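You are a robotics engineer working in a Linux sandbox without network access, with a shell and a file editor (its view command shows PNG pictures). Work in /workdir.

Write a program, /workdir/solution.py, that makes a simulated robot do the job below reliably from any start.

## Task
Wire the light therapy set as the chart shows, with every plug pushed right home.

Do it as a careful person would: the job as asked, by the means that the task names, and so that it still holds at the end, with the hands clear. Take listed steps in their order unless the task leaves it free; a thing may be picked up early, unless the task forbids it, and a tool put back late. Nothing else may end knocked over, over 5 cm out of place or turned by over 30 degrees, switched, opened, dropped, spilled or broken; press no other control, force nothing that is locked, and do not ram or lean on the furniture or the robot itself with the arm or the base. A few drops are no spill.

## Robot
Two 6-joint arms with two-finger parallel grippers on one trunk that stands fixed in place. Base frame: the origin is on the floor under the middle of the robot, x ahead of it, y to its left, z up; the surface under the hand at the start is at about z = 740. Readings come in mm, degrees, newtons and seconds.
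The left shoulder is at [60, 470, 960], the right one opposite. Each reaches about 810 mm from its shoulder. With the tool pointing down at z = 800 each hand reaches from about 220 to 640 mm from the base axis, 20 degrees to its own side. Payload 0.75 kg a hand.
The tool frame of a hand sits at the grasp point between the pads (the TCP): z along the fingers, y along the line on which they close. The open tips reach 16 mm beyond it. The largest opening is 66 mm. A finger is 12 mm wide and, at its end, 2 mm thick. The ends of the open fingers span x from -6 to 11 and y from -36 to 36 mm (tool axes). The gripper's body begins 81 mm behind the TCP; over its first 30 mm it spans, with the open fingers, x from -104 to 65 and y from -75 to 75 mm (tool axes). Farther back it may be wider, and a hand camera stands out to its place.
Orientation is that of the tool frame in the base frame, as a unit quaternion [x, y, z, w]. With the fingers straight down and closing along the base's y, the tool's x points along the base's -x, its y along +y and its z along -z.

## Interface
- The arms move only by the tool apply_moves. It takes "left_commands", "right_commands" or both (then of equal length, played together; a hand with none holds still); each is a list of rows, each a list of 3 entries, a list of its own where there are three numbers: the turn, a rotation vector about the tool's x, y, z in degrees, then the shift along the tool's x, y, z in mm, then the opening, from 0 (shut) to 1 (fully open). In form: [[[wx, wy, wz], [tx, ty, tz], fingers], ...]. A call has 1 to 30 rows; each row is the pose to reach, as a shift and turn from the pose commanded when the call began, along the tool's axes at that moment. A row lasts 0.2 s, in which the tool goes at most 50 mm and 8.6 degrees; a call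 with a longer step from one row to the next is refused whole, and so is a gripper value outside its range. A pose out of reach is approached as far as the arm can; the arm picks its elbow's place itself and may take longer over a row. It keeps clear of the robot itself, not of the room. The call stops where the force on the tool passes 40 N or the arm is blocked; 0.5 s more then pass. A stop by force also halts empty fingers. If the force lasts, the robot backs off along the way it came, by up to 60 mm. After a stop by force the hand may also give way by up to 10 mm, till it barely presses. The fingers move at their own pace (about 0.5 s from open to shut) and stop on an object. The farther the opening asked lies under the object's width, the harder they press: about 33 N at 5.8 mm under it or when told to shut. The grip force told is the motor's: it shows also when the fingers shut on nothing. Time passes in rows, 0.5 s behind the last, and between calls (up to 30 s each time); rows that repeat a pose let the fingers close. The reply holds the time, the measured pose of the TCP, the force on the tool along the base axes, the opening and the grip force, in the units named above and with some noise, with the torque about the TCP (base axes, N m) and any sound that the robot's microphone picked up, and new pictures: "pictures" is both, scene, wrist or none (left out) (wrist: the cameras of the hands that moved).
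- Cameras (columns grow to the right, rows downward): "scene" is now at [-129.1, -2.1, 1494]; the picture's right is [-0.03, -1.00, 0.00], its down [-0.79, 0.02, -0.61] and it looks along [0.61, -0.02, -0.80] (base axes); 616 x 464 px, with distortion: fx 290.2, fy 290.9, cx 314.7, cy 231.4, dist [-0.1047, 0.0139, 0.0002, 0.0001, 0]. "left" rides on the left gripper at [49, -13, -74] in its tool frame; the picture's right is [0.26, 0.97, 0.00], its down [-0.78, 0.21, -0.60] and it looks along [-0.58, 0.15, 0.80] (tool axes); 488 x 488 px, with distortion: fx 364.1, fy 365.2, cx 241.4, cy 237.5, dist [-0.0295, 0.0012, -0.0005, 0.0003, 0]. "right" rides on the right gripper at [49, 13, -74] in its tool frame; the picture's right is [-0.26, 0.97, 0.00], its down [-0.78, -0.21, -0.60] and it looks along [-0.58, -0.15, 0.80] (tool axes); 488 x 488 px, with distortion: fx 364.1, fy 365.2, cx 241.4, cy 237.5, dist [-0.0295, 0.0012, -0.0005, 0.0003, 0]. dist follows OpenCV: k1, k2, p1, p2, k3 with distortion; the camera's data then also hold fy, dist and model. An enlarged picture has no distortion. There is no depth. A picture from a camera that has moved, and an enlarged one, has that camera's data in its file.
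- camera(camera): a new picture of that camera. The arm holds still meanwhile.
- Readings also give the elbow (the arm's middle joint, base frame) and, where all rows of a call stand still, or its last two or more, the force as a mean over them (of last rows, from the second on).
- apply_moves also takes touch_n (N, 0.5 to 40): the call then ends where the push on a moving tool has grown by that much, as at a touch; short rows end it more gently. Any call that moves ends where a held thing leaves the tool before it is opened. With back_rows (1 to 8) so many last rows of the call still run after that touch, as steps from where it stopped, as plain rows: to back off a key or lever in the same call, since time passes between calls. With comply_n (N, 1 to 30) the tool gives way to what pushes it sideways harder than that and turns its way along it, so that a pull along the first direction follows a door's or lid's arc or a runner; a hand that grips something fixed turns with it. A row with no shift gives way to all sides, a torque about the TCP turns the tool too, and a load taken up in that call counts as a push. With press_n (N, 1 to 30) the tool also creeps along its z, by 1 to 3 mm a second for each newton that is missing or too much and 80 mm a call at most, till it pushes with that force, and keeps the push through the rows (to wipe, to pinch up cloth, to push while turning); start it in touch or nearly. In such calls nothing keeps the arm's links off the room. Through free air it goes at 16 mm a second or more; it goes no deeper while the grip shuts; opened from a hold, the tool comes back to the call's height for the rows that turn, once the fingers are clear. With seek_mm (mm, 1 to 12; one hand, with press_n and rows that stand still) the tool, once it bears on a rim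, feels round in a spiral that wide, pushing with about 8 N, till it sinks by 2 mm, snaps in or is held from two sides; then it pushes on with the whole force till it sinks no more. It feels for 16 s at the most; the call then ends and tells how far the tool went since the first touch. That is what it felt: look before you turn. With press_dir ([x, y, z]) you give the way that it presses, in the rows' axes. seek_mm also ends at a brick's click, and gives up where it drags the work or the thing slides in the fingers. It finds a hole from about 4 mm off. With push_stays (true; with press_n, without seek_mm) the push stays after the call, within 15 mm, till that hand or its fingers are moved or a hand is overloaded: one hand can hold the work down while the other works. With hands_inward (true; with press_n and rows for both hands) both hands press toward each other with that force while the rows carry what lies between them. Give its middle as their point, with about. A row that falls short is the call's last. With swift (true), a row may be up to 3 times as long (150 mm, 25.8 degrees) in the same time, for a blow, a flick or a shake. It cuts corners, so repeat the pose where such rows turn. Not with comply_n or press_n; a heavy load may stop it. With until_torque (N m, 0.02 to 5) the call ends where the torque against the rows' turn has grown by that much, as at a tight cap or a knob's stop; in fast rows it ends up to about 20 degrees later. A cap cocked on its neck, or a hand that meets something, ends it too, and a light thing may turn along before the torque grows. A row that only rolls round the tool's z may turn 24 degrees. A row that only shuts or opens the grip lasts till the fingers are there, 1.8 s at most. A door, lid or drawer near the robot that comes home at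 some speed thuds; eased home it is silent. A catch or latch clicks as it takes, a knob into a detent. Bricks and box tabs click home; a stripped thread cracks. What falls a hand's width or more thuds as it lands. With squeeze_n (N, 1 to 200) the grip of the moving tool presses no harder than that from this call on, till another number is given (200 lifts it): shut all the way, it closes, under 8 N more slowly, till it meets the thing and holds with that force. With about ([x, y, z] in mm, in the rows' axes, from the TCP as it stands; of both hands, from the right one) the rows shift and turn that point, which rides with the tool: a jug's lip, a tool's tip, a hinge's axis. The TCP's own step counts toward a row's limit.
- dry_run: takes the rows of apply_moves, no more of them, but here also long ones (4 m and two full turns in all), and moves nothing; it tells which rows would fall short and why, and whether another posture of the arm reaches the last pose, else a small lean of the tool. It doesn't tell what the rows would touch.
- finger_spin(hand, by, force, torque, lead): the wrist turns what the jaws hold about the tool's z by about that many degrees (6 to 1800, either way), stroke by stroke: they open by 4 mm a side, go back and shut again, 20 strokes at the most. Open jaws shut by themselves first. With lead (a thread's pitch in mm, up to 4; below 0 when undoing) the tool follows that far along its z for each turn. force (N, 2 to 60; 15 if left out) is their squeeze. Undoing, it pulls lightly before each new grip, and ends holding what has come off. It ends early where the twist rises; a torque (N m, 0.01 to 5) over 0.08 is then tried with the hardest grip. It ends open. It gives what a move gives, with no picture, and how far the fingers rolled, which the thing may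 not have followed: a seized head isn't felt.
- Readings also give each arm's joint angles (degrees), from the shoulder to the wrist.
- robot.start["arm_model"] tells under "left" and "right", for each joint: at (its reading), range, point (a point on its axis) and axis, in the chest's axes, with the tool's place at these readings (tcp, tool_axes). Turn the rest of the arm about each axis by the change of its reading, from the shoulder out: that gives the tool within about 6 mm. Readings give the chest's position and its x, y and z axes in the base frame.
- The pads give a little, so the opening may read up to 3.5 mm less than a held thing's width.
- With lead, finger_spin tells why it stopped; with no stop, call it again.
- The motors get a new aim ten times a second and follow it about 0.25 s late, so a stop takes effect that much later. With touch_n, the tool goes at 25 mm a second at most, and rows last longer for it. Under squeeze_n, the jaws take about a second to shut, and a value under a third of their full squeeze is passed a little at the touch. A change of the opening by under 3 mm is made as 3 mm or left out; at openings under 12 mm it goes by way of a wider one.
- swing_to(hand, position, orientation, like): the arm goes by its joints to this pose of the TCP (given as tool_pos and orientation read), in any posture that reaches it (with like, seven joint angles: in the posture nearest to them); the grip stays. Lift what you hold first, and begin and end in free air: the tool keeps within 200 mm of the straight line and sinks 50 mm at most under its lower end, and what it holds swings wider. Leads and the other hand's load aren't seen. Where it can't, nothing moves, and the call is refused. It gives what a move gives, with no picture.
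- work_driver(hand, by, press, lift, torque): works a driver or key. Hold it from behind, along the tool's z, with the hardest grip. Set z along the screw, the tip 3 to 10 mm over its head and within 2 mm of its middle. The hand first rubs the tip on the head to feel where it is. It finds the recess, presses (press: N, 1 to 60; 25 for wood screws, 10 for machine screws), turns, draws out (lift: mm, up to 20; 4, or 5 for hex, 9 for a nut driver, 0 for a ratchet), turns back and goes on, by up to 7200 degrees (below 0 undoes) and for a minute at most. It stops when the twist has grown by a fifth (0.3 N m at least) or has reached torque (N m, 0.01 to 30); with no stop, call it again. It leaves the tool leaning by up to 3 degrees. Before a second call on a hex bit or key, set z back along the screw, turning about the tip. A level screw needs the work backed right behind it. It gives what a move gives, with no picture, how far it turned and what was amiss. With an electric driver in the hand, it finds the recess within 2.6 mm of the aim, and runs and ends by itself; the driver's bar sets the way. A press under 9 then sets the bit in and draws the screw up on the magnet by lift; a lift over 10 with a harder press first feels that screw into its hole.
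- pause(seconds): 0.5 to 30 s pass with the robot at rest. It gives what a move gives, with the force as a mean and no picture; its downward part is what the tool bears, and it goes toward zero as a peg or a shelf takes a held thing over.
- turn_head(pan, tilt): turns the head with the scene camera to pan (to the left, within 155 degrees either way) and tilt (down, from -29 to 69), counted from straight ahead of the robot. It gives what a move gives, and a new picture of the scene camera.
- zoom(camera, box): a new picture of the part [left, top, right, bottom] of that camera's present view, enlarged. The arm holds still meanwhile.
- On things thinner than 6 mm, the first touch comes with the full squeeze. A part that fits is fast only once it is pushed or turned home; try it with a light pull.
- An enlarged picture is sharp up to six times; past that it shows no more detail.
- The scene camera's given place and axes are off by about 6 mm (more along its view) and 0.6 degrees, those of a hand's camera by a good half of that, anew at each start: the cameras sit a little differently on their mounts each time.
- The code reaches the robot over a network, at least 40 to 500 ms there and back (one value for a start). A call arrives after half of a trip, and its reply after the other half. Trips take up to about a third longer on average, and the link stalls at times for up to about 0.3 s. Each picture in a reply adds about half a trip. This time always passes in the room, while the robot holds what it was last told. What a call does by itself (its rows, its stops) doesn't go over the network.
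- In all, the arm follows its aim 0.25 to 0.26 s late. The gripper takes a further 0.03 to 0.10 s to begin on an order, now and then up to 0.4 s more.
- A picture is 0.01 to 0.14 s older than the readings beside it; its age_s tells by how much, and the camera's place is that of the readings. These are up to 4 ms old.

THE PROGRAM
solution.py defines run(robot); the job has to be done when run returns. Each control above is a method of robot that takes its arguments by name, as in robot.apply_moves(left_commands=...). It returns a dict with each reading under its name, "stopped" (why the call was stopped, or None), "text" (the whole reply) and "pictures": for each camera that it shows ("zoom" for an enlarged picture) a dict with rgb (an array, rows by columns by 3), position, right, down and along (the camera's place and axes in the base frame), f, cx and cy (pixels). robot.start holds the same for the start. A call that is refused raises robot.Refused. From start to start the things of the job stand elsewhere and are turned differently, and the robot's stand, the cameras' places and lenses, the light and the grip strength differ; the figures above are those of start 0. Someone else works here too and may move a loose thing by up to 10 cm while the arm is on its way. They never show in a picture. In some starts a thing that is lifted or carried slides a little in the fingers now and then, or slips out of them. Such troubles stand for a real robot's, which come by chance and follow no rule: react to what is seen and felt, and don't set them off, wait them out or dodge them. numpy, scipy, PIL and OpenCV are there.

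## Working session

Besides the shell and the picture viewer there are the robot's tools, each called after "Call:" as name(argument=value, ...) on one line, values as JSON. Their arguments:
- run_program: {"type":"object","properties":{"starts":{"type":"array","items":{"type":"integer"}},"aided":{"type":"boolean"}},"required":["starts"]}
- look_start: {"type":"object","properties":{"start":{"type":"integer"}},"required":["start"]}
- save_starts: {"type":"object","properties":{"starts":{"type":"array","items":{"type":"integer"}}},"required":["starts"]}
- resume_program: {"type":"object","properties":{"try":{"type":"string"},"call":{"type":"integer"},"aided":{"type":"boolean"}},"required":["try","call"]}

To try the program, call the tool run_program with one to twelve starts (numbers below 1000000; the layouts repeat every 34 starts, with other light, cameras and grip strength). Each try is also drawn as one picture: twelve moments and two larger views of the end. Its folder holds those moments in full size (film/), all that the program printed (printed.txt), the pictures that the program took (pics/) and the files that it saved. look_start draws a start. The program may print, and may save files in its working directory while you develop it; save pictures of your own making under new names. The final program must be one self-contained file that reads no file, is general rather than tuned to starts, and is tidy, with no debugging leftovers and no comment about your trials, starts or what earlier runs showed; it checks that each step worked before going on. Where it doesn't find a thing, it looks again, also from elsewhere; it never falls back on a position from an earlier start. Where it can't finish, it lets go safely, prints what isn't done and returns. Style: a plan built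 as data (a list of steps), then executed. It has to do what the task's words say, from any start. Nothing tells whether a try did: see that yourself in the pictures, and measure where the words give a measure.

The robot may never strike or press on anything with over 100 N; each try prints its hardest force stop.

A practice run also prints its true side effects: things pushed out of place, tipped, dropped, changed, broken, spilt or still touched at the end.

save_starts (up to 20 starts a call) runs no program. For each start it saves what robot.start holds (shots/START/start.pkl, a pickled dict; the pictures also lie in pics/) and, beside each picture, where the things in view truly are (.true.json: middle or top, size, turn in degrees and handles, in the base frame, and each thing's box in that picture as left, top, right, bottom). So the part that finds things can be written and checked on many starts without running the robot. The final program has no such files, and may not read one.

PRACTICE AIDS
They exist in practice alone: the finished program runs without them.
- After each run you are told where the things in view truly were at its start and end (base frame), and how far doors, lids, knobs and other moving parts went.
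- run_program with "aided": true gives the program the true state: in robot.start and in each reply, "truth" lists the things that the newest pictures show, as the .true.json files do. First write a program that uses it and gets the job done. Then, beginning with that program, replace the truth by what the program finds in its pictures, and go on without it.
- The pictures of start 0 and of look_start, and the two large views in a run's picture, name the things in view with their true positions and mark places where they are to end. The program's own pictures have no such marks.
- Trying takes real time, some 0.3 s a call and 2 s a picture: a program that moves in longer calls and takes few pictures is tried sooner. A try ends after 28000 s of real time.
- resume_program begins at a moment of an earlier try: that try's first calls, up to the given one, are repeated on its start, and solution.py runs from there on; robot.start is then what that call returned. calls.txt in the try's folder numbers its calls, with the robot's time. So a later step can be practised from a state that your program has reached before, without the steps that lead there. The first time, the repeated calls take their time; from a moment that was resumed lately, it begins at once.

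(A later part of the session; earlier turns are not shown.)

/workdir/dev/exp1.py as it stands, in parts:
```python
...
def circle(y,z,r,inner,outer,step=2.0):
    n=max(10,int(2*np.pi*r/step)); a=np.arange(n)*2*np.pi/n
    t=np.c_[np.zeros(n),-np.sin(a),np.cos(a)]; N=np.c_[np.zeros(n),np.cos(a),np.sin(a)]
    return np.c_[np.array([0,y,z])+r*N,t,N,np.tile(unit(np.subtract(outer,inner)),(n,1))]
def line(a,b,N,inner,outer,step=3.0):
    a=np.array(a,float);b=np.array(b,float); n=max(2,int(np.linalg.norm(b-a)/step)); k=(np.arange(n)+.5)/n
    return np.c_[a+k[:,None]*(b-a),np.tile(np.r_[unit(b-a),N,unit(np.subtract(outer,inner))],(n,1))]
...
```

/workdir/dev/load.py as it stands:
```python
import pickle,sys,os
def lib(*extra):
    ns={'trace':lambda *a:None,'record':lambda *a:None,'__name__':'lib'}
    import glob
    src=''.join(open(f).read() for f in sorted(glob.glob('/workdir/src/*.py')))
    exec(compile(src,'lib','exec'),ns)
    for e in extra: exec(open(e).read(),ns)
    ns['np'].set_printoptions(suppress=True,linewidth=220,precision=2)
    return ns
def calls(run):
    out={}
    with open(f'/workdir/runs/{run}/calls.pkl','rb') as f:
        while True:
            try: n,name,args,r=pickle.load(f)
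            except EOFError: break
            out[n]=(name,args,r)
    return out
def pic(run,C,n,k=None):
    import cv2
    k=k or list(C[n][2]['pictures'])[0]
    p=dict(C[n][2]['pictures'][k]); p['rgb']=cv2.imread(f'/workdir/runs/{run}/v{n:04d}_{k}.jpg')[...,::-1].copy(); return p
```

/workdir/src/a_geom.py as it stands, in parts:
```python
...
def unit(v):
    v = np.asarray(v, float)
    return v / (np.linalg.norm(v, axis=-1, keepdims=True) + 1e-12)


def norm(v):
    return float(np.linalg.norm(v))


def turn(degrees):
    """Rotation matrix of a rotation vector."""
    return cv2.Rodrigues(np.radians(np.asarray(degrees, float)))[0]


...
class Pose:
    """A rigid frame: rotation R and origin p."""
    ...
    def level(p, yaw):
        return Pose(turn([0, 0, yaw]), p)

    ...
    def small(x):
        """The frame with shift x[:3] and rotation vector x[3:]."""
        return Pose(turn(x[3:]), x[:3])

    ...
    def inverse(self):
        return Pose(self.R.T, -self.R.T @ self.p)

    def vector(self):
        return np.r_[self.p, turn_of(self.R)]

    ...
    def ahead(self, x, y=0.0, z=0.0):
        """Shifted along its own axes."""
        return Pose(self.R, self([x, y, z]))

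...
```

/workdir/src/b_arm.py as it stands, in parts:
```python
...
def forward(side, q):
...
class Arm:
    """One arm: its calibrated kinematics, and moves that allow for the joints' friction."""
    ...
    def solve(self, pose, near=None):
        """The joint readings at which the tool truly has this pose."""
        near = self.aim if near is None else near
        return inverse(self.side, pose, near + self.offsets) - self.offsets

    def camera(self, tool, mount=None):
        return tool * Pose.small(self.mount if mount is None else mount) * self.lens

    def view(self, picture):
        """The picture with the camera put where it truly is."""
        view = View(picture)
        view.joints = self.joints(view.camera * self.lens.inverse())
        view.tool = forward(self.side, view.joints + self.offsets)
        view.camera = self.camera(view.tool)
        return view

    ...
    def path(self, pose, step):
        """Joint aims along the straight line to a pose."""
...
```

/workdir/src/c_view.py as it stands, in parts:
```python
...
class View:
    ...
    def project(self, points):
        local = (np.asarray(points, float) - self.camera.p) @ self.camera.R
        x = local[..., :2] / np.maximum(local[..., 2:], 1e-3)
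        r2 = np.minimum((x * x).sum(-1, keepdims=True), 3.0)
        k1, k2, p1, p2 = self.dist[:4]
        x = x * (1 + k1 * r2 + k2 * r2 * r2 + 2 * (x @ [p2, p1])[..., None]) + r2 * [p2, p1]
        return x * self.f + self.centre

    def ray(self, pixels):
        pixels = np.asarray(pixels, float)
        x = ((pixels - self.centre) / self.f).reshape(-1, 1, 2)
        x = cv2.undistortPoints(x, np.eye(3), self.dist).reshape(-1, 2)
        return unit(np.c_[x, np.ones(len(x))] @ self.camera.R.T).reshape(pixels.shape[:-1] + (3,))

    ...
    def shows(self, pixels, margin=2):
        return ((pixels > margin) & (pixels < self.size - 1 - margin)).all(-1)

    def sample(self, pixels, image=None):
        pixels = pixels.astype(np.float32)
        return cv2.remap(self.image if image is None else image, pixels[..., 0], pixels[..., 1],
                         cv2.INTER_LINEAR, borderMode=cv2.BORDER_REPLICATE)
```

View /workdir/dev/m.png

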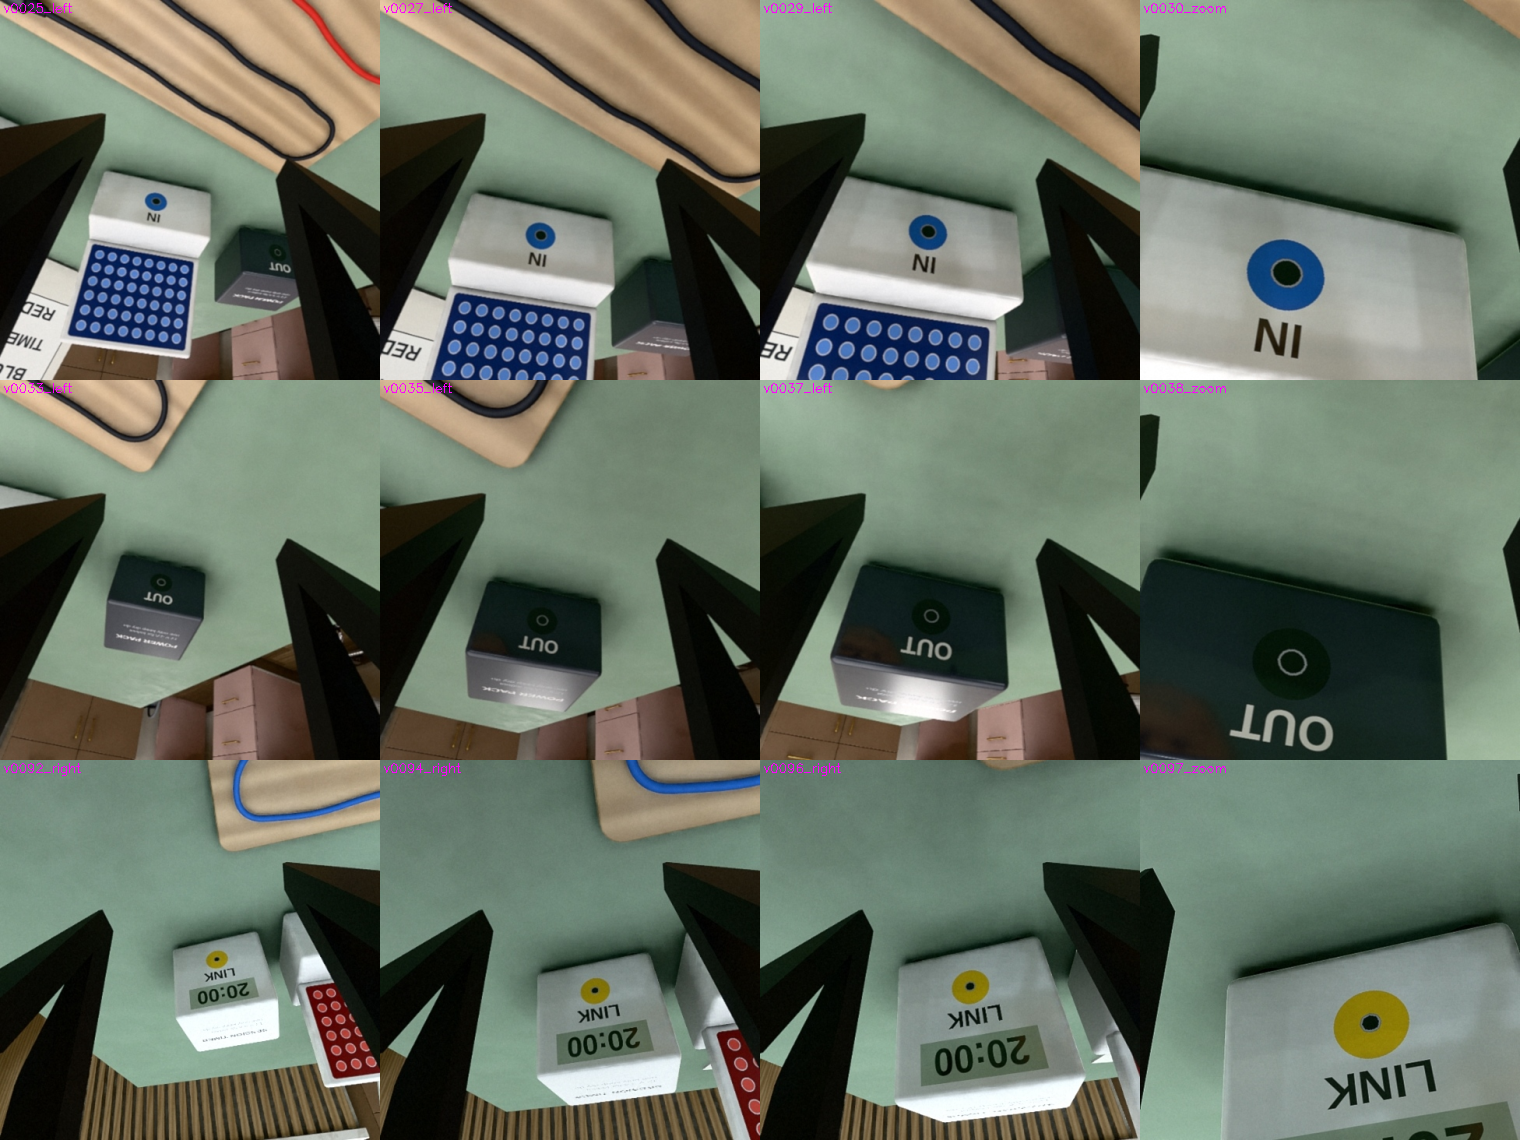

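View /workdir/dev/m2.png

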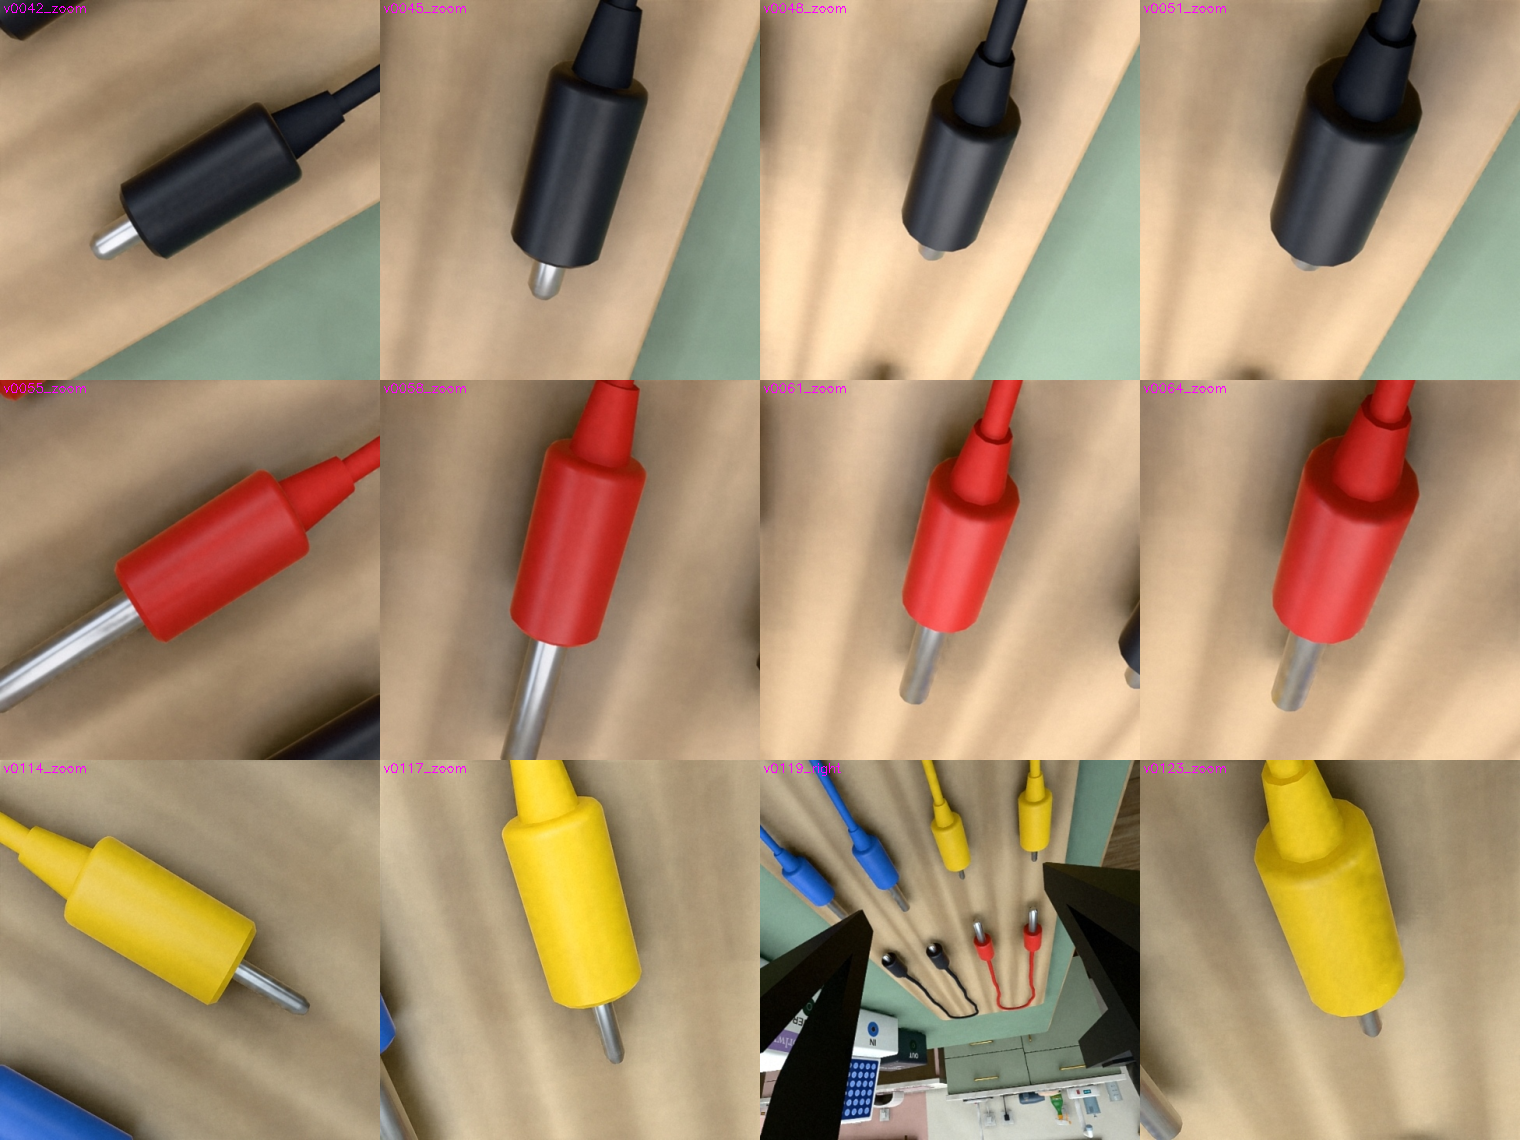

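```bash
cd /workdir && grep offsets runs/012_start12/trace.txt > dev/cal12.txt && cat > src/d_fit.py <<'E'

# A model is a list of (points, colour): a convex shape, and the way the colour
# changes from inside its outline to outside.

def ring(x, radius, sides=32):
    angle = np.arange(sides) * 2 * np.pi / sides
    return np.c_[np.full(sides, float(x)), radius * np.cos(angle), radius * np.sin(angle)]


def lathe(profile, sides):
    return np.vstack([ring(x, radius, sides) for x, radius in profile])


def plate(half_width, low, high):
    """An upright rectangle from the point low = (x, z) to high."""
    return np.array([[x, y, z] for x, z in (low, high) for y in (-half_width, half_width)], float)


def rounded_box(depth, width, height, radius):
    ways = unit([w for w in np.ndindex(3, 3, 3) if any(w)])
    core = np.array([depth, width, height]) / 2 - radius
    corners = [(core + ways * radius) * (np.array(s) * 2 - 1) for s in np.ndindex(2, 2, 2)]
    return np.vstack(corners) + [depth / 2, 0, height / 2]


def outline(view, model, pose, spacing=3.0, solid=False):
    """Points along the model's outlines: in its own frame, in the picture, and the outward
    direction and colour change at each. The shapes of a solid hide each other's outlines."""
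    parts, hulls = [], []
    for points, colour in model:
        pixels = np.clip(view.project(pose(points)), -1e4, 1e4)
        order = cv2.convexHull(pixels.astype(np.float32), returnPoints=False)[:, 0]
        order = np.append(order, order[0])
        length = np.r_[0, np.cumsum(np.linalg.norm(np.diff(pixels[order], axis=0), axis=1) + 1e-6)]
        count = int(np.clip(length[-1] / spacing, 8, 300))
        at = (np.arange(count) + 0.5) * length[-1] / count
        here = np.array([np.interp(at, length, points[order, k]) for k in range(3)]).T
        along = unit(np.diff(points[order], axis=0))[np.searchsorted(length, at) - 1]
        seen = view.project(pose(here))
        tangent = unit(view.project(pose(here + 0.1 * along)) - seen)
        parts.append(np.c_[here, seen, tangent[:, 1], -tangent[:, 0], np.tile(unit(colour), (count, 1)),
                           np.full(count, len(parts))])
        hulls.append(pixels[order].astype(np.float32))
    rows = np.vstack(parts)
    if solid:
        rows = rows[[all(k == row[10] or cv2.pointPolygonTest(hull, tuple(row[3:5]), True) < -2
                         for k, hull in enumerate(hulls)) for row in rows]]
    return rows[:, :3], rows[:, 3:5], rows[:, 5:7], rows[:, 7:10], rows[:, 10].astype(int)


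def nearest_edges(view, pixels, outward, colours, reach):
    """How far out the picture's edge lies from each outline point, and how clear it is (0 to 1)."""
    steps = np.arange(-reach - 2, reach + 2.1, 0.5)
    strip = view.sample(pixels[:, None] + steps[None, :, None] * outward[:, None])
    strip = cv2.GaussianBlur(strip, (0, 1), 1.5)
    change = ((strip[:, 2:] - strip[:, :-2]) * colours[:, None]).sum(2)
    steps, rows = steps[1:-1], np.arange(len(pixels))
    best = (change * np.exp(-0.5 * (steps / reach) ** 2))[:, 1:-1].argmax(1) + 1
    before, peak, after = (change[rows, best + k] for k in (-1, 0, 1))
    offset = steps[best] + 0.5 * np.clip(0.5 * (before - after) / np.minimum(before - 2 * peak + after, -1e-6), -1, 1)
    return offset, np.clip((peak - 3) / 8, 0, 1) * view.shows(pixels)


class Match:
    """A model fitted to a picture's edges. Sigma is how far each of the pose's six values may stray."""

    def __init__(self, view, model, pose, sigma, reaches=(10, 6, 4, 3, 2, 2), solid=False, prior=None):
        prior, stiffness = prior or pose, np.diag(1 / np.square(sigma))
        for reach in reaches:
            points, pixels, outward, colours, self.shape = outline(view, model, pose, solid=solid)
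            offset, clear = nearest_edges(view, pixels, outward, colours, reach)
            slopes = np.array([((view.project((pose * Pose.small(d))(points)) - pixels) * outward).sum(1) / 0.01
                               for d in np.eye(6) * 0.01]).T
            strayed, step = (prior.inverse() * pose).vector(), np.zeros(6)
            for width in np.geomspace(reach * 1.5, max(0.8, reach / 4), 6):
                weight = 0.2 * clear / (1 + ((offset - slopes @ step) / width) ** 2) ** 2
                self.firmness = slopes.T @ (slopes * weight[:, None])
                step = np.linalg.solve(self.firmness + stiffness, slopes.T @ (weight * offset) - stiffness @ strayed)
            pose = pose * Pose.small(step)
        self.pose, self.pixels, self.miss = pose, pixels, offset - slopes @ step
        self.agree = clear * np.exp(-0.5 * (self.miss / 0.8) ** 2)

    def share(self, shape=None):
        """The part of the outline, or of one shape's, that the picture bears out."""
        agree = self.agree if shape is None else self.agree[self.shape == shape]
        return float(agree.sum()) / max(len(agree), 1)


def slide(view, model, pose, reach, solid=False):
    """The pose swung round the camera, by up to `reach` pixels, to where the outline fits best."""
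    _, pixels, outward, colours, _ = outline(view, model, pose, solid=solid)
    image = cv2.GaussianBlur(view.image, (0, 0), 2.0)
    slopes = np.dstack([cv2.Sobel(image, -1, 1, 0), cv2.Sobel(image, -1, 0, 1)]) / 8
    slopes /= np.linalg.norm(slopes, axis=2, keepdims=True) + 5
    slopes = np.pad(slopes, ((2 * reach,) * 2, (2 * reach,) * 2, (0, 0)))
    score = np.zeros((2 * reach + 1,) * 2, np.float32)
    near = view.shows(pixels, 1 - reach)
    if not near.any():
        return pose
    for (u, v), way, colour in zip(np.round(pixels[near]).astype(int), outward[near], colours[near]):
        window = slopes[v + reach:v + 3 * reach + 1, u + reach:u + 3 * reach + 1]
        score += np.maximum(window @ np.outer(way, colour).ravel().astype(np.float32), 0) ** 2
    row, column = np.unravel_index(score.argmax(), score.shape)
    middle = pixels[near].mean(0)
    swing = turn(np.degrees(np.cross(view.ray(middle), view.ray(middle + [column - reach, row - reach]))))
    return Pose(swing @ pose.R, swing @ (pose.p - view.camera.p) + view.camera.p)

E
cat > dev/dv.py <<'E'
import sys,re; sys.path.insert(0,'/workdir/dev')
from load import *
globals().update(lib())
import pickle
class FakeLink:
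    def __init__(s,start): s.last=pickle.load(open(f'/workdir/shots/{start}/start.pkl','rb'))
def arms12():
    link=FakeLink(12); A={}
    for l in open('/workdir/dev/cal12.txt'):
        n=l.split()[0]; o,m=[eval(x) for x in re.findall(r'\[.*?\]',l)]
        A[n]=Arm(link,n); A[n].offsets=np.array(o); A[n].mount=np.array(m)
    return A
def getview(run,C,n,arm):
    k=n
    while 'left_tool_pos' not in C[k][2]: k-=1
    arm.link.last=C[k][2]
    return arm.view(pic(run,C,n))
def draw(v,m,scale=1,pts=None):
    im=cv2.resize(v.image[...,::-1].astype(np.uint8),None,fx=scale,fy=scale,interpolation=cv2.INTER_CUBIC)
    for mm in (m if isinstance(m,list) else [m]):
        for p,a in zip(mm.pixels,mm.agree):
            if abs(p).max()<5000: cv2.circle(im,tuple(np.round(((p+.5)*scale-.5)*16).astype(int)),14,(0,255,0) if a>.5 else (255,0,255),-1,cv2.LINE_AA,4)
    for p in (pts if pts is not None else []): cv2.drawMarker(im,tuple(np.round(p*scale).astype(int)),(255,255,0),cv2.MARKER_CROSS,12)
    return im
def sheet(ims,cols,size=380,out='/workdir/dev/m.png'):
    ims=[cv2.resize(i,(size,int(size*i.shape[0]/i.shape[1])),interpolation=cv2.INTER_AREA) for i in ims]
    H=max(i.shape[0] for i in ims); ims=[cv2.copyMakeBorder(i,0,H-i.shape[0],0,0,0) for i in ims]
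    while len(ims)%cols: ims.append(np.zeros_like(ims[0]))
    cv2.imwrite(out,np.vstack([np.hstack(ims[i:i+cols]) for i in range(0,len(ims),cols)]))
E
cat > dev/t8.py <<'E'
from dv import *
run='012_start12'; C=calls(run); A=arms12()
P=dict(black=Pose.level([419,37,756.5],-90),red=Pose.level([335,36,756.5],-90),blue=Pose.level([420,-56,756.5],90),yellow=Pose.level([336,-56,756.5],90))
N=dict(black=(42,45,48,51),red=(55,58,61,64),blue=(101,104,107,110),yellow=(114,117,120,123))
COL=dict(black=(1,1,1),red=(-1,1,0),blue=(1,0,-1),yellow=(0,-1,1))
def model(p,c,sides=12):
    r,cf,cb,L,r1,r2,L2=p
    return [(lathe([(0,r-cf),(-cf,r),(-L+cb,r),(-L,r-cb)],sides),COL[c]),(lathe([(-L,r1),(-L2,r2)],32),COL[c])]
p=np.array([7.5,.8,.8,28,4.5,3,38.])
V={c:[getview(run,C,n,A['left' if n<70 else 'right']) for n in N[c]] for c in N}
M={}
for c in N:
    for k,v in enumerate(V[c]):
        T=slide(v,model(p,c),P[c],50,True)
        ms=[Match(v,model(p,c),T*Pose(turn([r,0,0])),[5,5,5,10,2,5],solid=True) for r in (0,10,20)]
        M[c,k]=m=max(ms,key=lambda m:m.share()); print(c,k,(P[c].inverse()*m.pose).vector(),[round(m.share(),2) for m in ms])
sheet([draw(V[c][k],M[c,k]) for c in ('black','red','yellow') for k in range(4)],4)
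E
cd dev && python3 t8.py
```

```text
black 0 [ 2.72  1.15 -2.38 23.01 -0.98  0.43] [0.84, 0.79, 0.84]
black 1 [ 3.02  0.4  -2.25 -1.75 -0.63  0.52] [0.82, 0.82, 0.8]
black 2 [ 2.84  0.44 -2.17  1.38 -0.52  0.53] [0.85, 0.83, 0.82]
black 3 [ 2.68  0.54 -1.39  9.6  -0.27  0.52] [0.76, 0.77, 0.77]
red 0 [ 2.11  0.31 -1.76 11.36  0.31  0.49] [0.9, 0.9, 0.9]
red 1 [ 2.52 -0.06 -1.65  2.21 -0.2   0.55] [0.84, 0.83, 0.73]
red 2 [ 1.82  0.28 -1.3  -0.17  0.29  0.72] [0.84, 0.82, 0.82]
red 3 [ 0.94  0.32 -0.56 26.18  1.27  0.53] [0.76, 0.75, 0.77]
blue 0 [ 0.67  0.16 -3.99 16.03  0.17  1.38] [0.9, 0.89, 0.91]
blue 1 [ 0.38  2.5  -3.12  0.92  0.6   0.6 ] [0.78, 0.69, 0.77]
blue 2 [ 1.19  1.78 -2.25 21.64 -1.19  0.98] [0.85, 0.83, 0.86]
blue 3 [ 0.64  2.15 -1.66 -0.13 -0.38  0.47] [0.79, 0.78, 0.77]
yellow 0 [-0.44  1.27 -3.41 20.12  0.9   0.73] [0.9, 0.9, 0.9]
yellow 1 [ 0.03  2.45 -2.36 -1.73  0.24  0.69] [0.78, 0.69, 0.77]
yellow 2 [-0.18  1.77 -0.73  0.94 -0.12  0.46] [0.85, 0.82, 0.84]
yellow 3 [ 0.24  2.25 -0.76 -1.66 -0.27  0.5 ] [0.78, 0.78, 0.78]
```

View /workdir/dev/m.png

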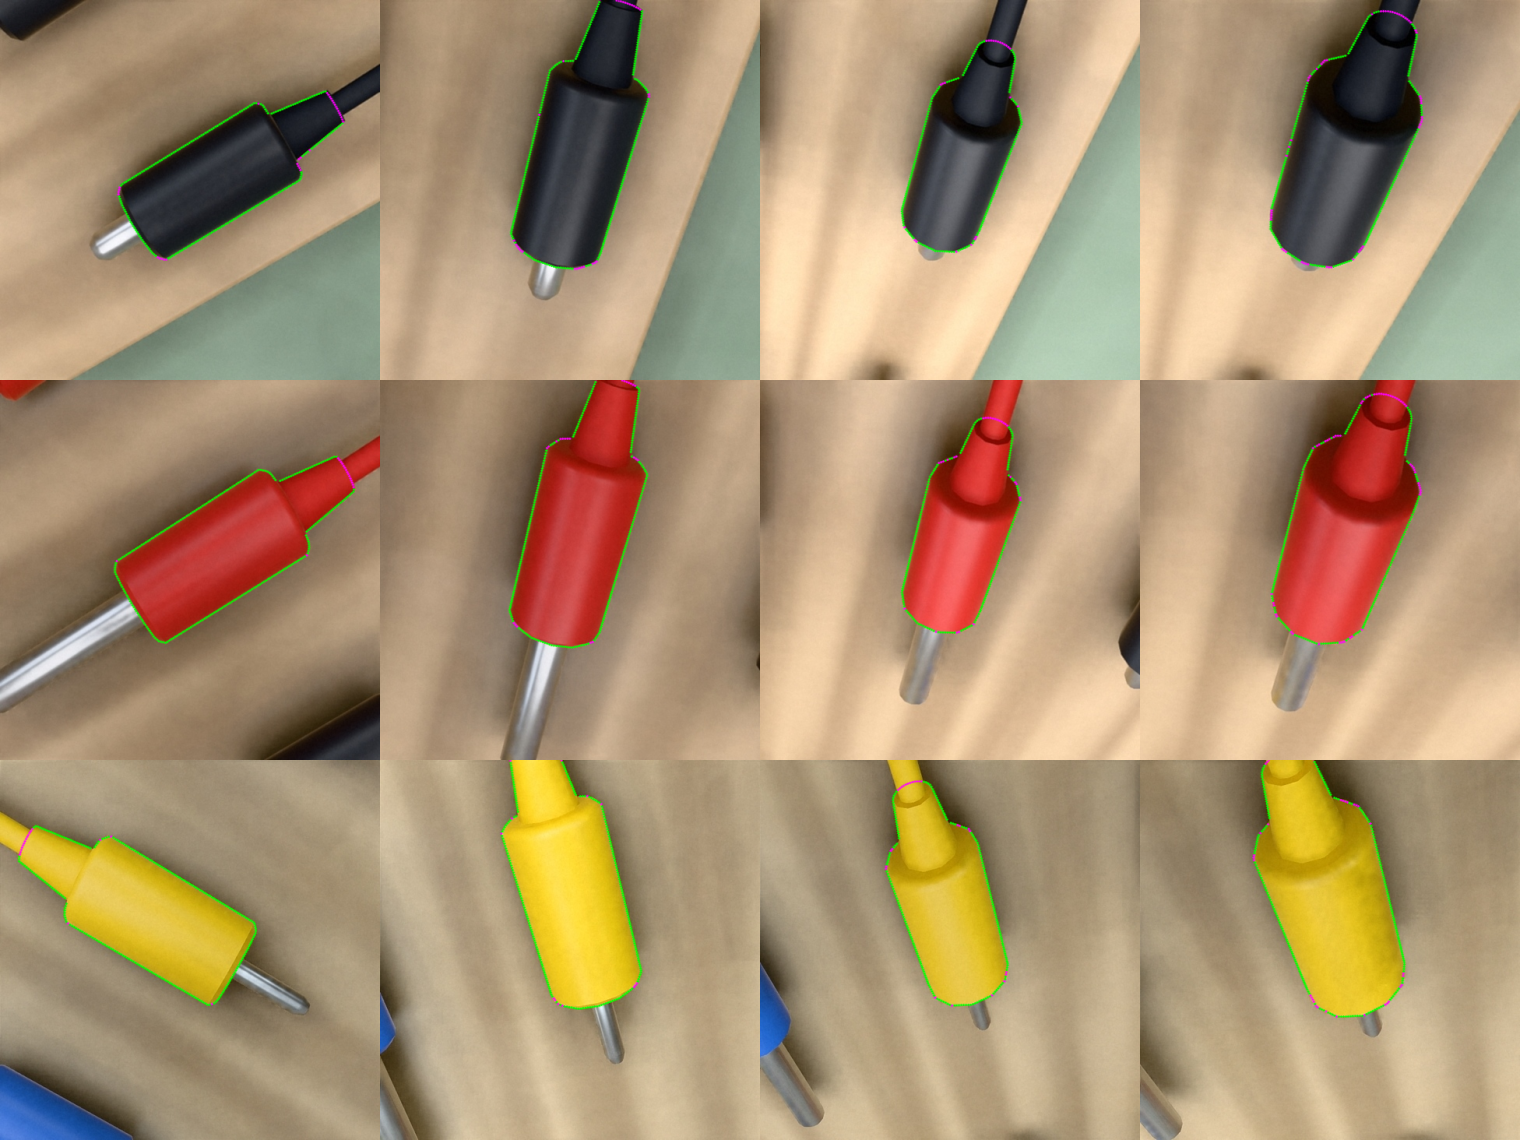

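```bash
cd /workdir/dev && cat > t9.py <<'E'
exec(open('t8.py').read().split('M={}')[0])
keys=[(c,k) for c in N for k in (1,2,3)]
T0={(c,k):Match(V[c][k],model(p,c,32),slide(V[c][k],model(p,c),P[c],50,True),[5,5,5,.01,2,5],solid=True).pose for c,k in keys}
def best(p,sides,key,rolls):
    c,k=key
    return max((Match(V[c][k],model(p,c,sides),T0[key]*Pose(turn([r,0,0])),[5,5,5,10,2,5],(3,2,2),solid=True) for r in rolls),key=lambda m:m.share(0))
for sides in (12,14,16,18,20,48):
    ms=[best(p,sides,key,np.arange(3)*120/sides) for key in keys]
    print(sides,np.mean([m.share(0) for m in ms]).round(3),np.round([(P[k[0]].inverse()*m.pose).vector()[3]%(360/sides) for k,m in zip(keys,ms)]))
E
python3 t9.py
```

```text
12 0.87 [28.  2. 10.  1.  0. 26.  1. 22. 29. 21. 30.  5.]
14 0.891 [24.  3. 23.  2.  1. 25. 25. 21. 25. 24. 26.  2.]
16 0.915 [22.  1. 22.  2.  1.  1. 21. 20. 21. 20. 21.  0.]
18 0.893 [17.  4.  1.  4.  3.  2. 18. 13.  1. 17. 15. 19.]
20 0.89 [ 1.  4.  2.  4.  3.  3. 16. 10. 17. 16.  2. 17.]
48 0.887 [7. 1. 6. 6. 1. 2. 6. 2. 6. 6. 6. 4.]
```

```bash
cd /workdir/dev && cat > t9.py <<'E'
exec(open('t8.py').read().split('M={}')[0])
keys=[(c,k) for c in N for k in (0,1,2,3)]
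def model(p,c,sides=16,rs=10):
    r,cf,cfx,cb,cbx,L,r1,r2,L2=p
    return [(lathe([(0,r-cf),(-cfx,r),(-L+cbx,r),(-L,r-cb)],sides),COL[c]),(lathe([(-L,r1),(-L2,r2)],rs),COL[c])]
p=np.array([7.5,.8,.8,.8,.8,28,4.5,3,38.])
T0={(c,k):Match(V[c][k],model(p,c,16,32),slide(V[c][k],model(p,c),P[c],50,True),[5,5,5,.01,2,5],solid=True).pose for c,k in keys}
def score(p,rs=32,show=False):
    ms=[Match(V[c][k],model(p,c,16,rs),T0[c,k],[5,5,5,3,2,5],(3,2),solid=True) for c,k in keys]
    if show:
        for key,m in zip(keys,ms): print(key,(P[key[0]].inverse()*m.pose).vector(),round(m.share(0),2),round(m.share(1),2))
    return np.mean([np.mean(np.exp(-.5*(m.miss/.4)**2)*(m.agree>.01)) for m in ms])
for rs in (8,10,12,16,32): print(rs,score(p,rs))
s=score(p)
for d in (.2,.1,.05):
  for it in range(2):
    for j in range(1,9):
        for sg in (1,-1):
            q=p.copy(); q[j]+=sg*d; t=score(q)
            if t>s: p,s=q,t; break
  print(p,s)
for rs in (8,10,12,16,32): print(rs,score(p,rs))
score(p,32,True)
E
time python3 t9.py
```

```text
8 0.7014602096377525
10 0.7027202184450807
12 0.7065374430803988
16 0.7116142078913266
32 0.7253776378516487
[ 7.5  1.   1.   0.8  1.2 28.   4.5  3.  38. ] 0.7643836209100757
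[ 7.5  1.1  1.   0.8  1.1 28.   4.5  3.  38.1] 0.7680285397504019
[ 7.5   1.1   1.05  0.7   1.05 27.95  4.55  3.   38.05] 0.7759256174453902
8 0.7668887997842762
10 0.7728586568304532
12 0.7732917041613128
16 0.7690797716209975
32 0.7759256174453902
('black', 0) [ 2.76  1.12 -2.34 -0.73 -1.03  0.17] 0.92 0.62
('black', 1) [ 3.05  0.37 -2.11 -1.38 -0.66  0.5 ] 0.9 0.73
('black', 2) [ 2.63  0.42 -1.91  0.01 -0.35  0.56] 0.96 0.72
('black', 3) [ 2.6   0.52 -1.3  -0.47 -0.11  0.53] 0.94 0.66
('red', 0) [ 2.19  0.29 -0.95  1.14 -0.97  0.48] 0.95 0.77
('red', 1) [ 2.48 -0.06 -1.43 -0.05  0.43  0.63] 0.93 0.73
('red', 2) [ 1.81  0.27 -1.2  -0.17  0.22  0.7 ] 0.94 0.7
('red', 3) [ 1.59  0.37 -0.88  0.79  0.19  0.66] 0.9 0.61
('blue', 0) [ 0.7   0.05 -3.94 -0.05 -0.15  1.24] 0.96 0.79
('blue', 1) [ 0.44  2.51 -3.02  1.13  0.67  0.58] 0.95 0.47
('blue', 2) [ 0.76  1.76 -1.76 -0.15 -0.85  0.56] 0.95 0.76
('blue', 3) [ 0.72  2.17 -1.62  0.49 -0.58  0.52] 0.94 0.57
('yellow', 0) [-0.34  1.26 -2.66 -0.22 -0.42  0.87] 0.96 0.78
('yellow', 1) [-0.02  2.45 -2.03  1.04  0.65  0.6 ] 0.95 0.46
('yellow', 2) [ 0.04  1.78 -0.75  0.07 -0.62  0.53] 0.95 0.74
('yellow', 3) [ 0.27  2.26 -0.7   0.04 -0.42  0.53] 0.94 0.59
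real	0m6.965s
user	0m7.034s
sys	0m0.092s
```

```bash
cd /workdir/dev && cat > t10.py <<'E'
from dv import *
run='012_start12'; C=calls(run); A=arms12()
D=dict(pack=Pose.level([563,379,740],20).ahead(-50),blue=Pose.level([560,218,740],19).ahead(-42.5),red=Pose.level([567,-214,740],-1).ahead(-42.5),timer=Pose.level([585,-336,740],3).ahead(-42.5))
N=dict(blue=(25,27,29,30),pack=(33,35,37,38),red=(84,86,88,89),timer=(92,94,96,97))
ims=[]
for d in N:
    for n in N[d][1:3]:
        v=getview(run,C,n,A['left' if n<70 else 'right'])
        s=3; ys,zs=np.meshgrid(np.arange(63,-63,-1/s),np.arange(95,-10,-1/s))
        im=v.sample(v.project(D[d](np.dstack([0*ys,ys,zs]))))[...,::-1]
        if d=='pack': im=im*2
        im=np.clip(im,0,255).astype(np.uint8).copy()
        for z in range(0,91,10): cv2.line(im,(0,(95-z)*s),(378,(95-z)*s),(255,0,255) if z%50==0 else (255,200,0),1)
        for y in range(-60,61,10): cv2.line(im,((63-y)*s,0),((63-y)*s,20),(255,0,255),1)
        cv2.line(im,(63*s,0),(63*s,400),(255,0,255),1)
        ims.append(im)
sheet(ims,4,378)
E
python3 t10.py
```

```text
(no output)
```

View /workdir/dev/m.png

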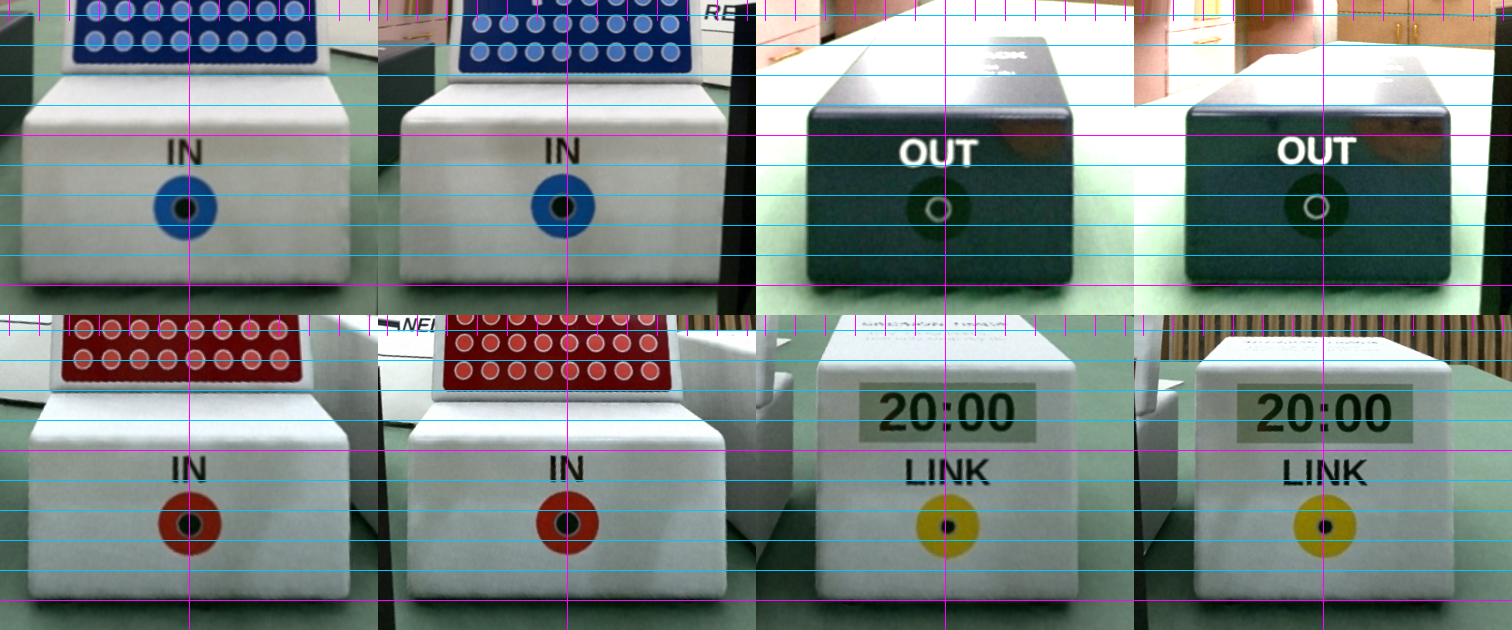

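```bash
cd /workdir/dev && cat > t11.py <<'E'
from dv import *
run='012_start12'; C=calls(run); A=arms12()
WHITE=np.array([190,190,190.]); COL=dict(black=(20,28,22),blue=(20,90,170),yellow=(190,165,20),red=(165,35,20),purple=(110,85,160))
def cmodel(p):
    r,w,z0,z1=p
    return [(ring(0,r)+[0,y*52,30],WHITE-COL[c]) for y,c in zip((1.5,.5,-.5,-1.5),('black','blue','yellow','red'))]+[(plate(w,(0,z0),(0,z1)),WHITE-COL['purple'])]
ctrl=Pose.level([530,0,740],0)
p=np.array([10.6,104.3,60.2,79.3])
out=open('cal12.txt.new','w')
for name,ns in (('left',range(9,24,2)),('right',range(68,83,2))):
    arm=A[name]; D=[]; s=arm.side
    for n in ns:
        v=getview(run,C,n,arm); m=Match(v,cmodel(p),slide(v,cmodel(p),ctrl,40),[10,10,10,5,5,5])
        D.append((v.joints,v.camera.inverse()*m.pose,m.firmness)); print(n,round(m.share(),2),np.sqrt(np.diag(np.linalg.inv(m.firmness))))
    def res(x):
        return np.r_[np.ravel([(ctrl.inverse()*arm.camera(forward(s,q+x[:6]),x[6:])*rel).vector()*[1,1,1,3,2,3] for q,rel,_ in D]),x[:6]/3,x[6:9]/3,x[9:]/.4]
    o=least_squares(res,np.r_[arm.offsets,arm.mount]); print(name,o.x,o.cost); print(o.fun[:48].reshape(-1,6)/[1,1,1,3,2,3])
    print(name,'offsets',o.x[:6].tolist(),o.x[6:].tolist(),file=out)
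out.close()
E
python3 t11.py && cp cal12.txt.new cal12.txt && sed -i 's/^for d in (.2,.1,.05):/for d in ():/; s/^p=np.array(\[7.5,.8,.8,.8,.8,28,4.5,3,38.\])/p=np.array([7.5,1,1,.8,1,28,4.5,3,38.])/' t9.py && python3 t9.py | tail -16
```

```text
9 0.55 [2.22 0.77 1.55 1.47 1.13 2.38]
11 0.97 [1.59 2.07 0.99 0.28 1.33 0.62]
13 0.66 [1.   0.96 0.64 0.27 2.89 1.03]
15 0.72 [0.98 0.24 0.38 0.33 1.07 1.07]
17 0.61 [0.89 0.2  0.14 0.13 1.07 0.71]
19 0.66 [1.33 0.33 0.43 0.28 1.38 1.17]
21 0.5 [1.71 0.34 0.71 0.67 1.01 1.75]
23 0.67 [0.92 0.23 0.2  0.21 1.46 0.63]
left [-1.61 -0.56  0.81  4.35 -0.21 -1.33  2.16 -1.83 -0.6   0.09  0.06  0.02] 5.375637029243004
[[-0.27  0.18 -0.42 -0.13  0.21 -0.1 ]
 [ 0.26 -0.08 -0.44  0.04 -0.03  0.11]
 [ 0.03  0.18 -0.23  0.   -0.79 -0.11]
 [-0.06  0.32 -0.31 -0.02 -0.08  0.01]
 [-0.02 -0.3   0.68  0.01  0.12 -0.01]
 [ 0.36 -0.96  0.45 -0.03  0.1  -0.04]
 [ 0.13  0.06  0.03  0.04  0.24  0.16]
 [-0.08  0.25 -0.14 -0.05 -0.35 -0.03]]
68 0.69 [1.29 0.44 1.   0.96 0.87 1.57]
70 0.96 [1.55 2.01 1.03 0.29 1.46 0.66]
72 0.78 [0.9  0.91 0.61 0.23 2.5  0.79]
74 0.74 [0.93 0.22 0.35 0.31 1.09 1.03]
76 0.65 [0.76 0.18 0.15 0.14 1.04 0.67]
78 0.71 [1.15 0.29 0.44 0.28 1.28 1.09]
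80 0.52 [1.61 0.35 0.73 0.68 0.98 1.68]
82 0.7 [0.86 0.22 0.2  0.2  1.37 0.59]
right [ 1.98  0.73 -0.29 -6.09 -0.67  2.14 -0.23  0.27 -2.75  0.57  0.03  0.04] 9.503499522314018
[[ 0.05 -0.65  0.21  0.05  0.19 -0.06]
 [-0.24  0.55  0.27  0.24 -0.29  0.06]
 [ 0.02 -0.72 -1.12 -0.22 -0.74  0.08]
 [ 0.05 -0.28  0.59  0.15  0.12  0.16]
 [-0.02  0.35 -0.09  0.15  0.19 -0.01]
 [-0.16  0.07 -0.31  0.17  0.11 -0.02]
 [ 0.26 -0.09 -0.53  0.    0.34  0.07]
 [-0.04  0.38  0.46  0.34 -0.3  -0.02]]
('black', 0) [ 2.75  2.    0.94 -0.26 -0.94  0.2 ] 0.92 0.67
('black', 1) [ 3.16  1.15  1.05 -0.85 -1.23  0.4 ] 0.91 0.67
('black', 2) [ 2.66  0.86  0.79  0.68 -0.79  0.48] 0.96 0.72
('black', 3) [ 2.56  0.88  1.47 -0.22 -0.43  0.46] 0.92 0.68
('red', 0) [ 2.16  1.17  1.82  2.02 -0.55  0.49] 0.95 0.77
('red', 1) [ 2.57  0.66  1.52  0.63 -0.05  0.56] 0.92 0.71
('red', 2) [ 1.85  0.6   1.34  0.32 -0.19  0.62] 0.94 0.7
('red', 3) [ 1.58  0.59  1.73  0.98 -0.13  0.57] 0.88 0.62
('blue', 0) [ 0.3  -0.63 -0.6  -0.75  0.15  1.17] 0.95 0.8
('blue', 1) [-0.2   1.85  0.28  0.52  0.09  0.66] 0.95 0.43
('blue', 2) [ 0.03  1.52  0.89 -0.44 -1.22  0.62] 0.95 0.74
('blue', 3) [-0.06  2.01  1.04  0.39 -0.93  0.6 ] 0.95 0.56
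('yellow', 0) [-0.67  0.67  0.42 -0.85 -0.06  0.87] 0.95 0.8
('yellow', 1) [-0.6   1.83  1.05  0.68  0.15  0.68] 0.94 0.42
('yellow', 2) [-0.64  1.66  1.76  0.05 -0.94  0.59] 0.95 0.74
('yellow', 3) [-0.39  2.22  1.78 -0.13 -0.81  0.62] 0.94 0.59
```

```bash
cd /workdir/dev && cat > t12.py <<'E'
from dv import *
run='012_start12'; C=calls(run); A=arms12()
print([ (j['range']) for j in A['left'].link.last['arm_model']['left']['joints']] if 'joints' in A['left'].link.last['arm_model']['left'] else A['left'].link.last['arm_model']['left'])
D=dict(pack=Pose.level([563,379,740],20).ahead(-50),blue=Pose.level([560,218,740],19).ahead(-42.5),red=Pose.level([567,-214,740],-1).ahead(-42.5),timer=Pose.level([585,-336,740],3).ahead(-42.5))
N=dict(blue=(25,27,29,30),pack=(33,35,37,38),red=(84,86,88,89),timer=(92,94,96,97))
V={d:[getview(run,C,n,A['left' if n<70 else 'right']) for n in N[d]] for d in N}
def box(d,w,z0,z1,r): return rounded_box(d,w,z1-z0,r)+[0,0,z0]
DARKER,LIGHTER,GREENER=(-1,-1,-1),(1,1,1),(-1,2,-1)
def disc(r): return ring(0,r)+[0,0,30]
def panel(c,p): return [(disc(p[0]),c),(disc(p[1]),LIGHTER),(box(85,110,p[2],p[3],p[4]),DARKER),(plate(p[5],p[6:8],p[8:10]),c)]
MOD=dict(blue=(lambda p:panel((1,.6,0),p),[10.6,3.6,4,62,4,49,42,66,65,140]),red=(lambda p:panel((0,1,1),p),[10.6,3.6,4,62,4,49,42,66,65,140]),
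 timer=(lambda p:[(disc(p[0]),(0,0,1)),(disc(p[1]),LIGHTER),(box(85,90,p[2],85,p[3]),DARKER),(plate(p[4],(0,p[5]),(0,p[6])),LIGHTER)],[10.6,2.1,4,4,29.5,56.5,76.5]),
 pack=(lambda p:[(disc(p[0]),DARKER),(disc(p[1]),LIGHTER),(box(100,90,p[2],62,p[3]),LIGHTER),(disc(p[4]),LIGHTER)],[3.9,3.2,4,4,10.6]))
ims=[]
for d in N:
    f,p=MOD[d]; p=np.array(p,float)
    T=[Match(v,f(p),slide(v,f(p),D[d],20),[5,5,2,.5,.5,3]).pose for v in V[d]]
    def score(p,show=False):
        ms=[Match(v,f(p),t,[5,5,2,.5,.5,3],(4,2,2),prior=D[d]) for v,t in zip(V[d],T)]
        if show:
            for v,m in zip(V[d],ms): print(d,(D[d].inverse()*m.pose).vector(),[round(m.share(k),2) for k in range(4)]); ims.append(draw(v,m))
        return np.mean([m.share(k) for m in ms for k in range(4)])
    s=score(p)
    for st in (4,2,1,.4,.15):
      for it in range(3):
        ch=False
        for j in range(1,len(p)):
            if p[j]<11 and st>1: continue
            for sg in (1,-1):
                q=p.copy(); q[j]+=sg*st; t=score(q)
                if t>s: p,s,ch=q,t,True; break
        if not ch: break
    print(d,p,s); score(p,True)
sheet(ims[:8]+ims[12:],4)
E
time python3 t12.py
```

```text
{'at': [51.49, 15.3, 0.01, 83.73, 0.09, 82.33, 51.21], 'range': [[-175.0, 175.0], [-104.0, 70.0], [0.0, 0.0], [2.0, 178.0], [-175.0, 175.0], [-105.0, 126.0], [-175.0, 175.0]], 'point': [[60.0, 470.0, -48.1], [60.0, 470.0, 0.0], [60.0, 470.0, 0.0], [145.0, 363.1, 273.7], [268.0, 208.5, 242.3], [329.5, 131.3, 226.5], [327.8, 133.1, 121.8]], 'axis': [[0.0, 0.0, -1.0], [0.7825, 0.6226, 0.0], [0.0, 0.0, 0.0], [0.7825, 0.6226, 0.0], [-0.6149, 0.7728, 0.157], [0.7824, 0.6228, -0.0015], [0.016, -0.0177, 0.9997]], 'slides': [False, False, False, False, False, False, False], 'tcp': [326.4, 134.8, 26.9], 'tool_axes':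 [[-0.9999, 0.0037, 0.0153], [0.004, 0.9998, 0.0176], [-0.0152, 0.0177, -0.9997]]}
blue [ 10.6    3.45   3.15  72.75   3.85  54.75  42.    70.15  56.3  140.  ] 0.608530320991655
blue [-1.41  1.28 -0.58  0.03 -0.03  0.01] [0.97, 0.86, 0.63, 0.43]
blue [-1.61  1.19  0.46  0.03 -0.08 -0.  ] [0.98, 0.93, 0.59, 0.14]
blue [-1.71  1.22  0.64  0.16  0.08  0.08] [0.95, 0.95, 0.42, 0.15]
blue [-2.27  1.18  1.03  0.05  0.38 -0.03] [0.91, 0.49, 0.34, 0.0]
pack [ 3.9   3.05  3.85  4.45 10.6 ] 0.6527176519293805
pack [-2.09  2.22 -1.14  0.04  0.09 -0.17] [0.53, 0.65, 0.81, 0.7]
pack [-1.87  2.14 -0.11  0.17  0.01 -0.19] [0.58, 0.85, 0.63, 0.45]
pack [-1.94  2.02  0.38  0.16  0.07 -0.33] [0.68, 0.95, 0.59, 0.5]
pack [-3.54  1.62  1.09 -0.29  0.66 -1.01] [0.91, 0.71, 0.36, 0.55]
red [ 10.6    3.6    2.6   64.95   5.1   49.15  38.75  70.4   56.35 138.95] 0.673174298298028
red [-0.11 -1.26 -0.61 -0.02 -0.06 -0.01] [0.98, 0.87, 0.61, 0.77]
red [ 0.18 -0.19 -1.03 -0.07 -0.15 -0.03] [0.99, 0.89, 0.63, 0.36]
red [ 0.46 -0.04 -1.28 -0.1  -0.07 -0.07] [0.96, 0.93, 0.54, 0.24]
red [ 0.25  0.1  -1.23 -0.01  0.43 -0.01] [0.87, 0.76, 0.36, 0.0]
timer [10.6   2.25  2.9   4.85 29.75 61.9  74.5 ] 0.7502460745220048
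timer [ 0.44 -1.91 -2.41 -0.03  0.26  0.09] [0.99, 0.97, 0.93, 0.51]
timer [ 0.65 -1.03 -2.77 -0.08  0.43  0.1 ] [0.99, 0.94, 0.81, 0.48]
timer [ 0.75 -0.76 -3.15 -0.1   0.52  0.08] [0.96, 0.96, 0.77, 0.46]
timer [ 0.68 -0.66 -3.01 -0.08  0.41  0.15] [0.85, 0.92, 0.35, 0.13]
real	0m16.097s
user	0m15.926s
sys	0m0.213s
```

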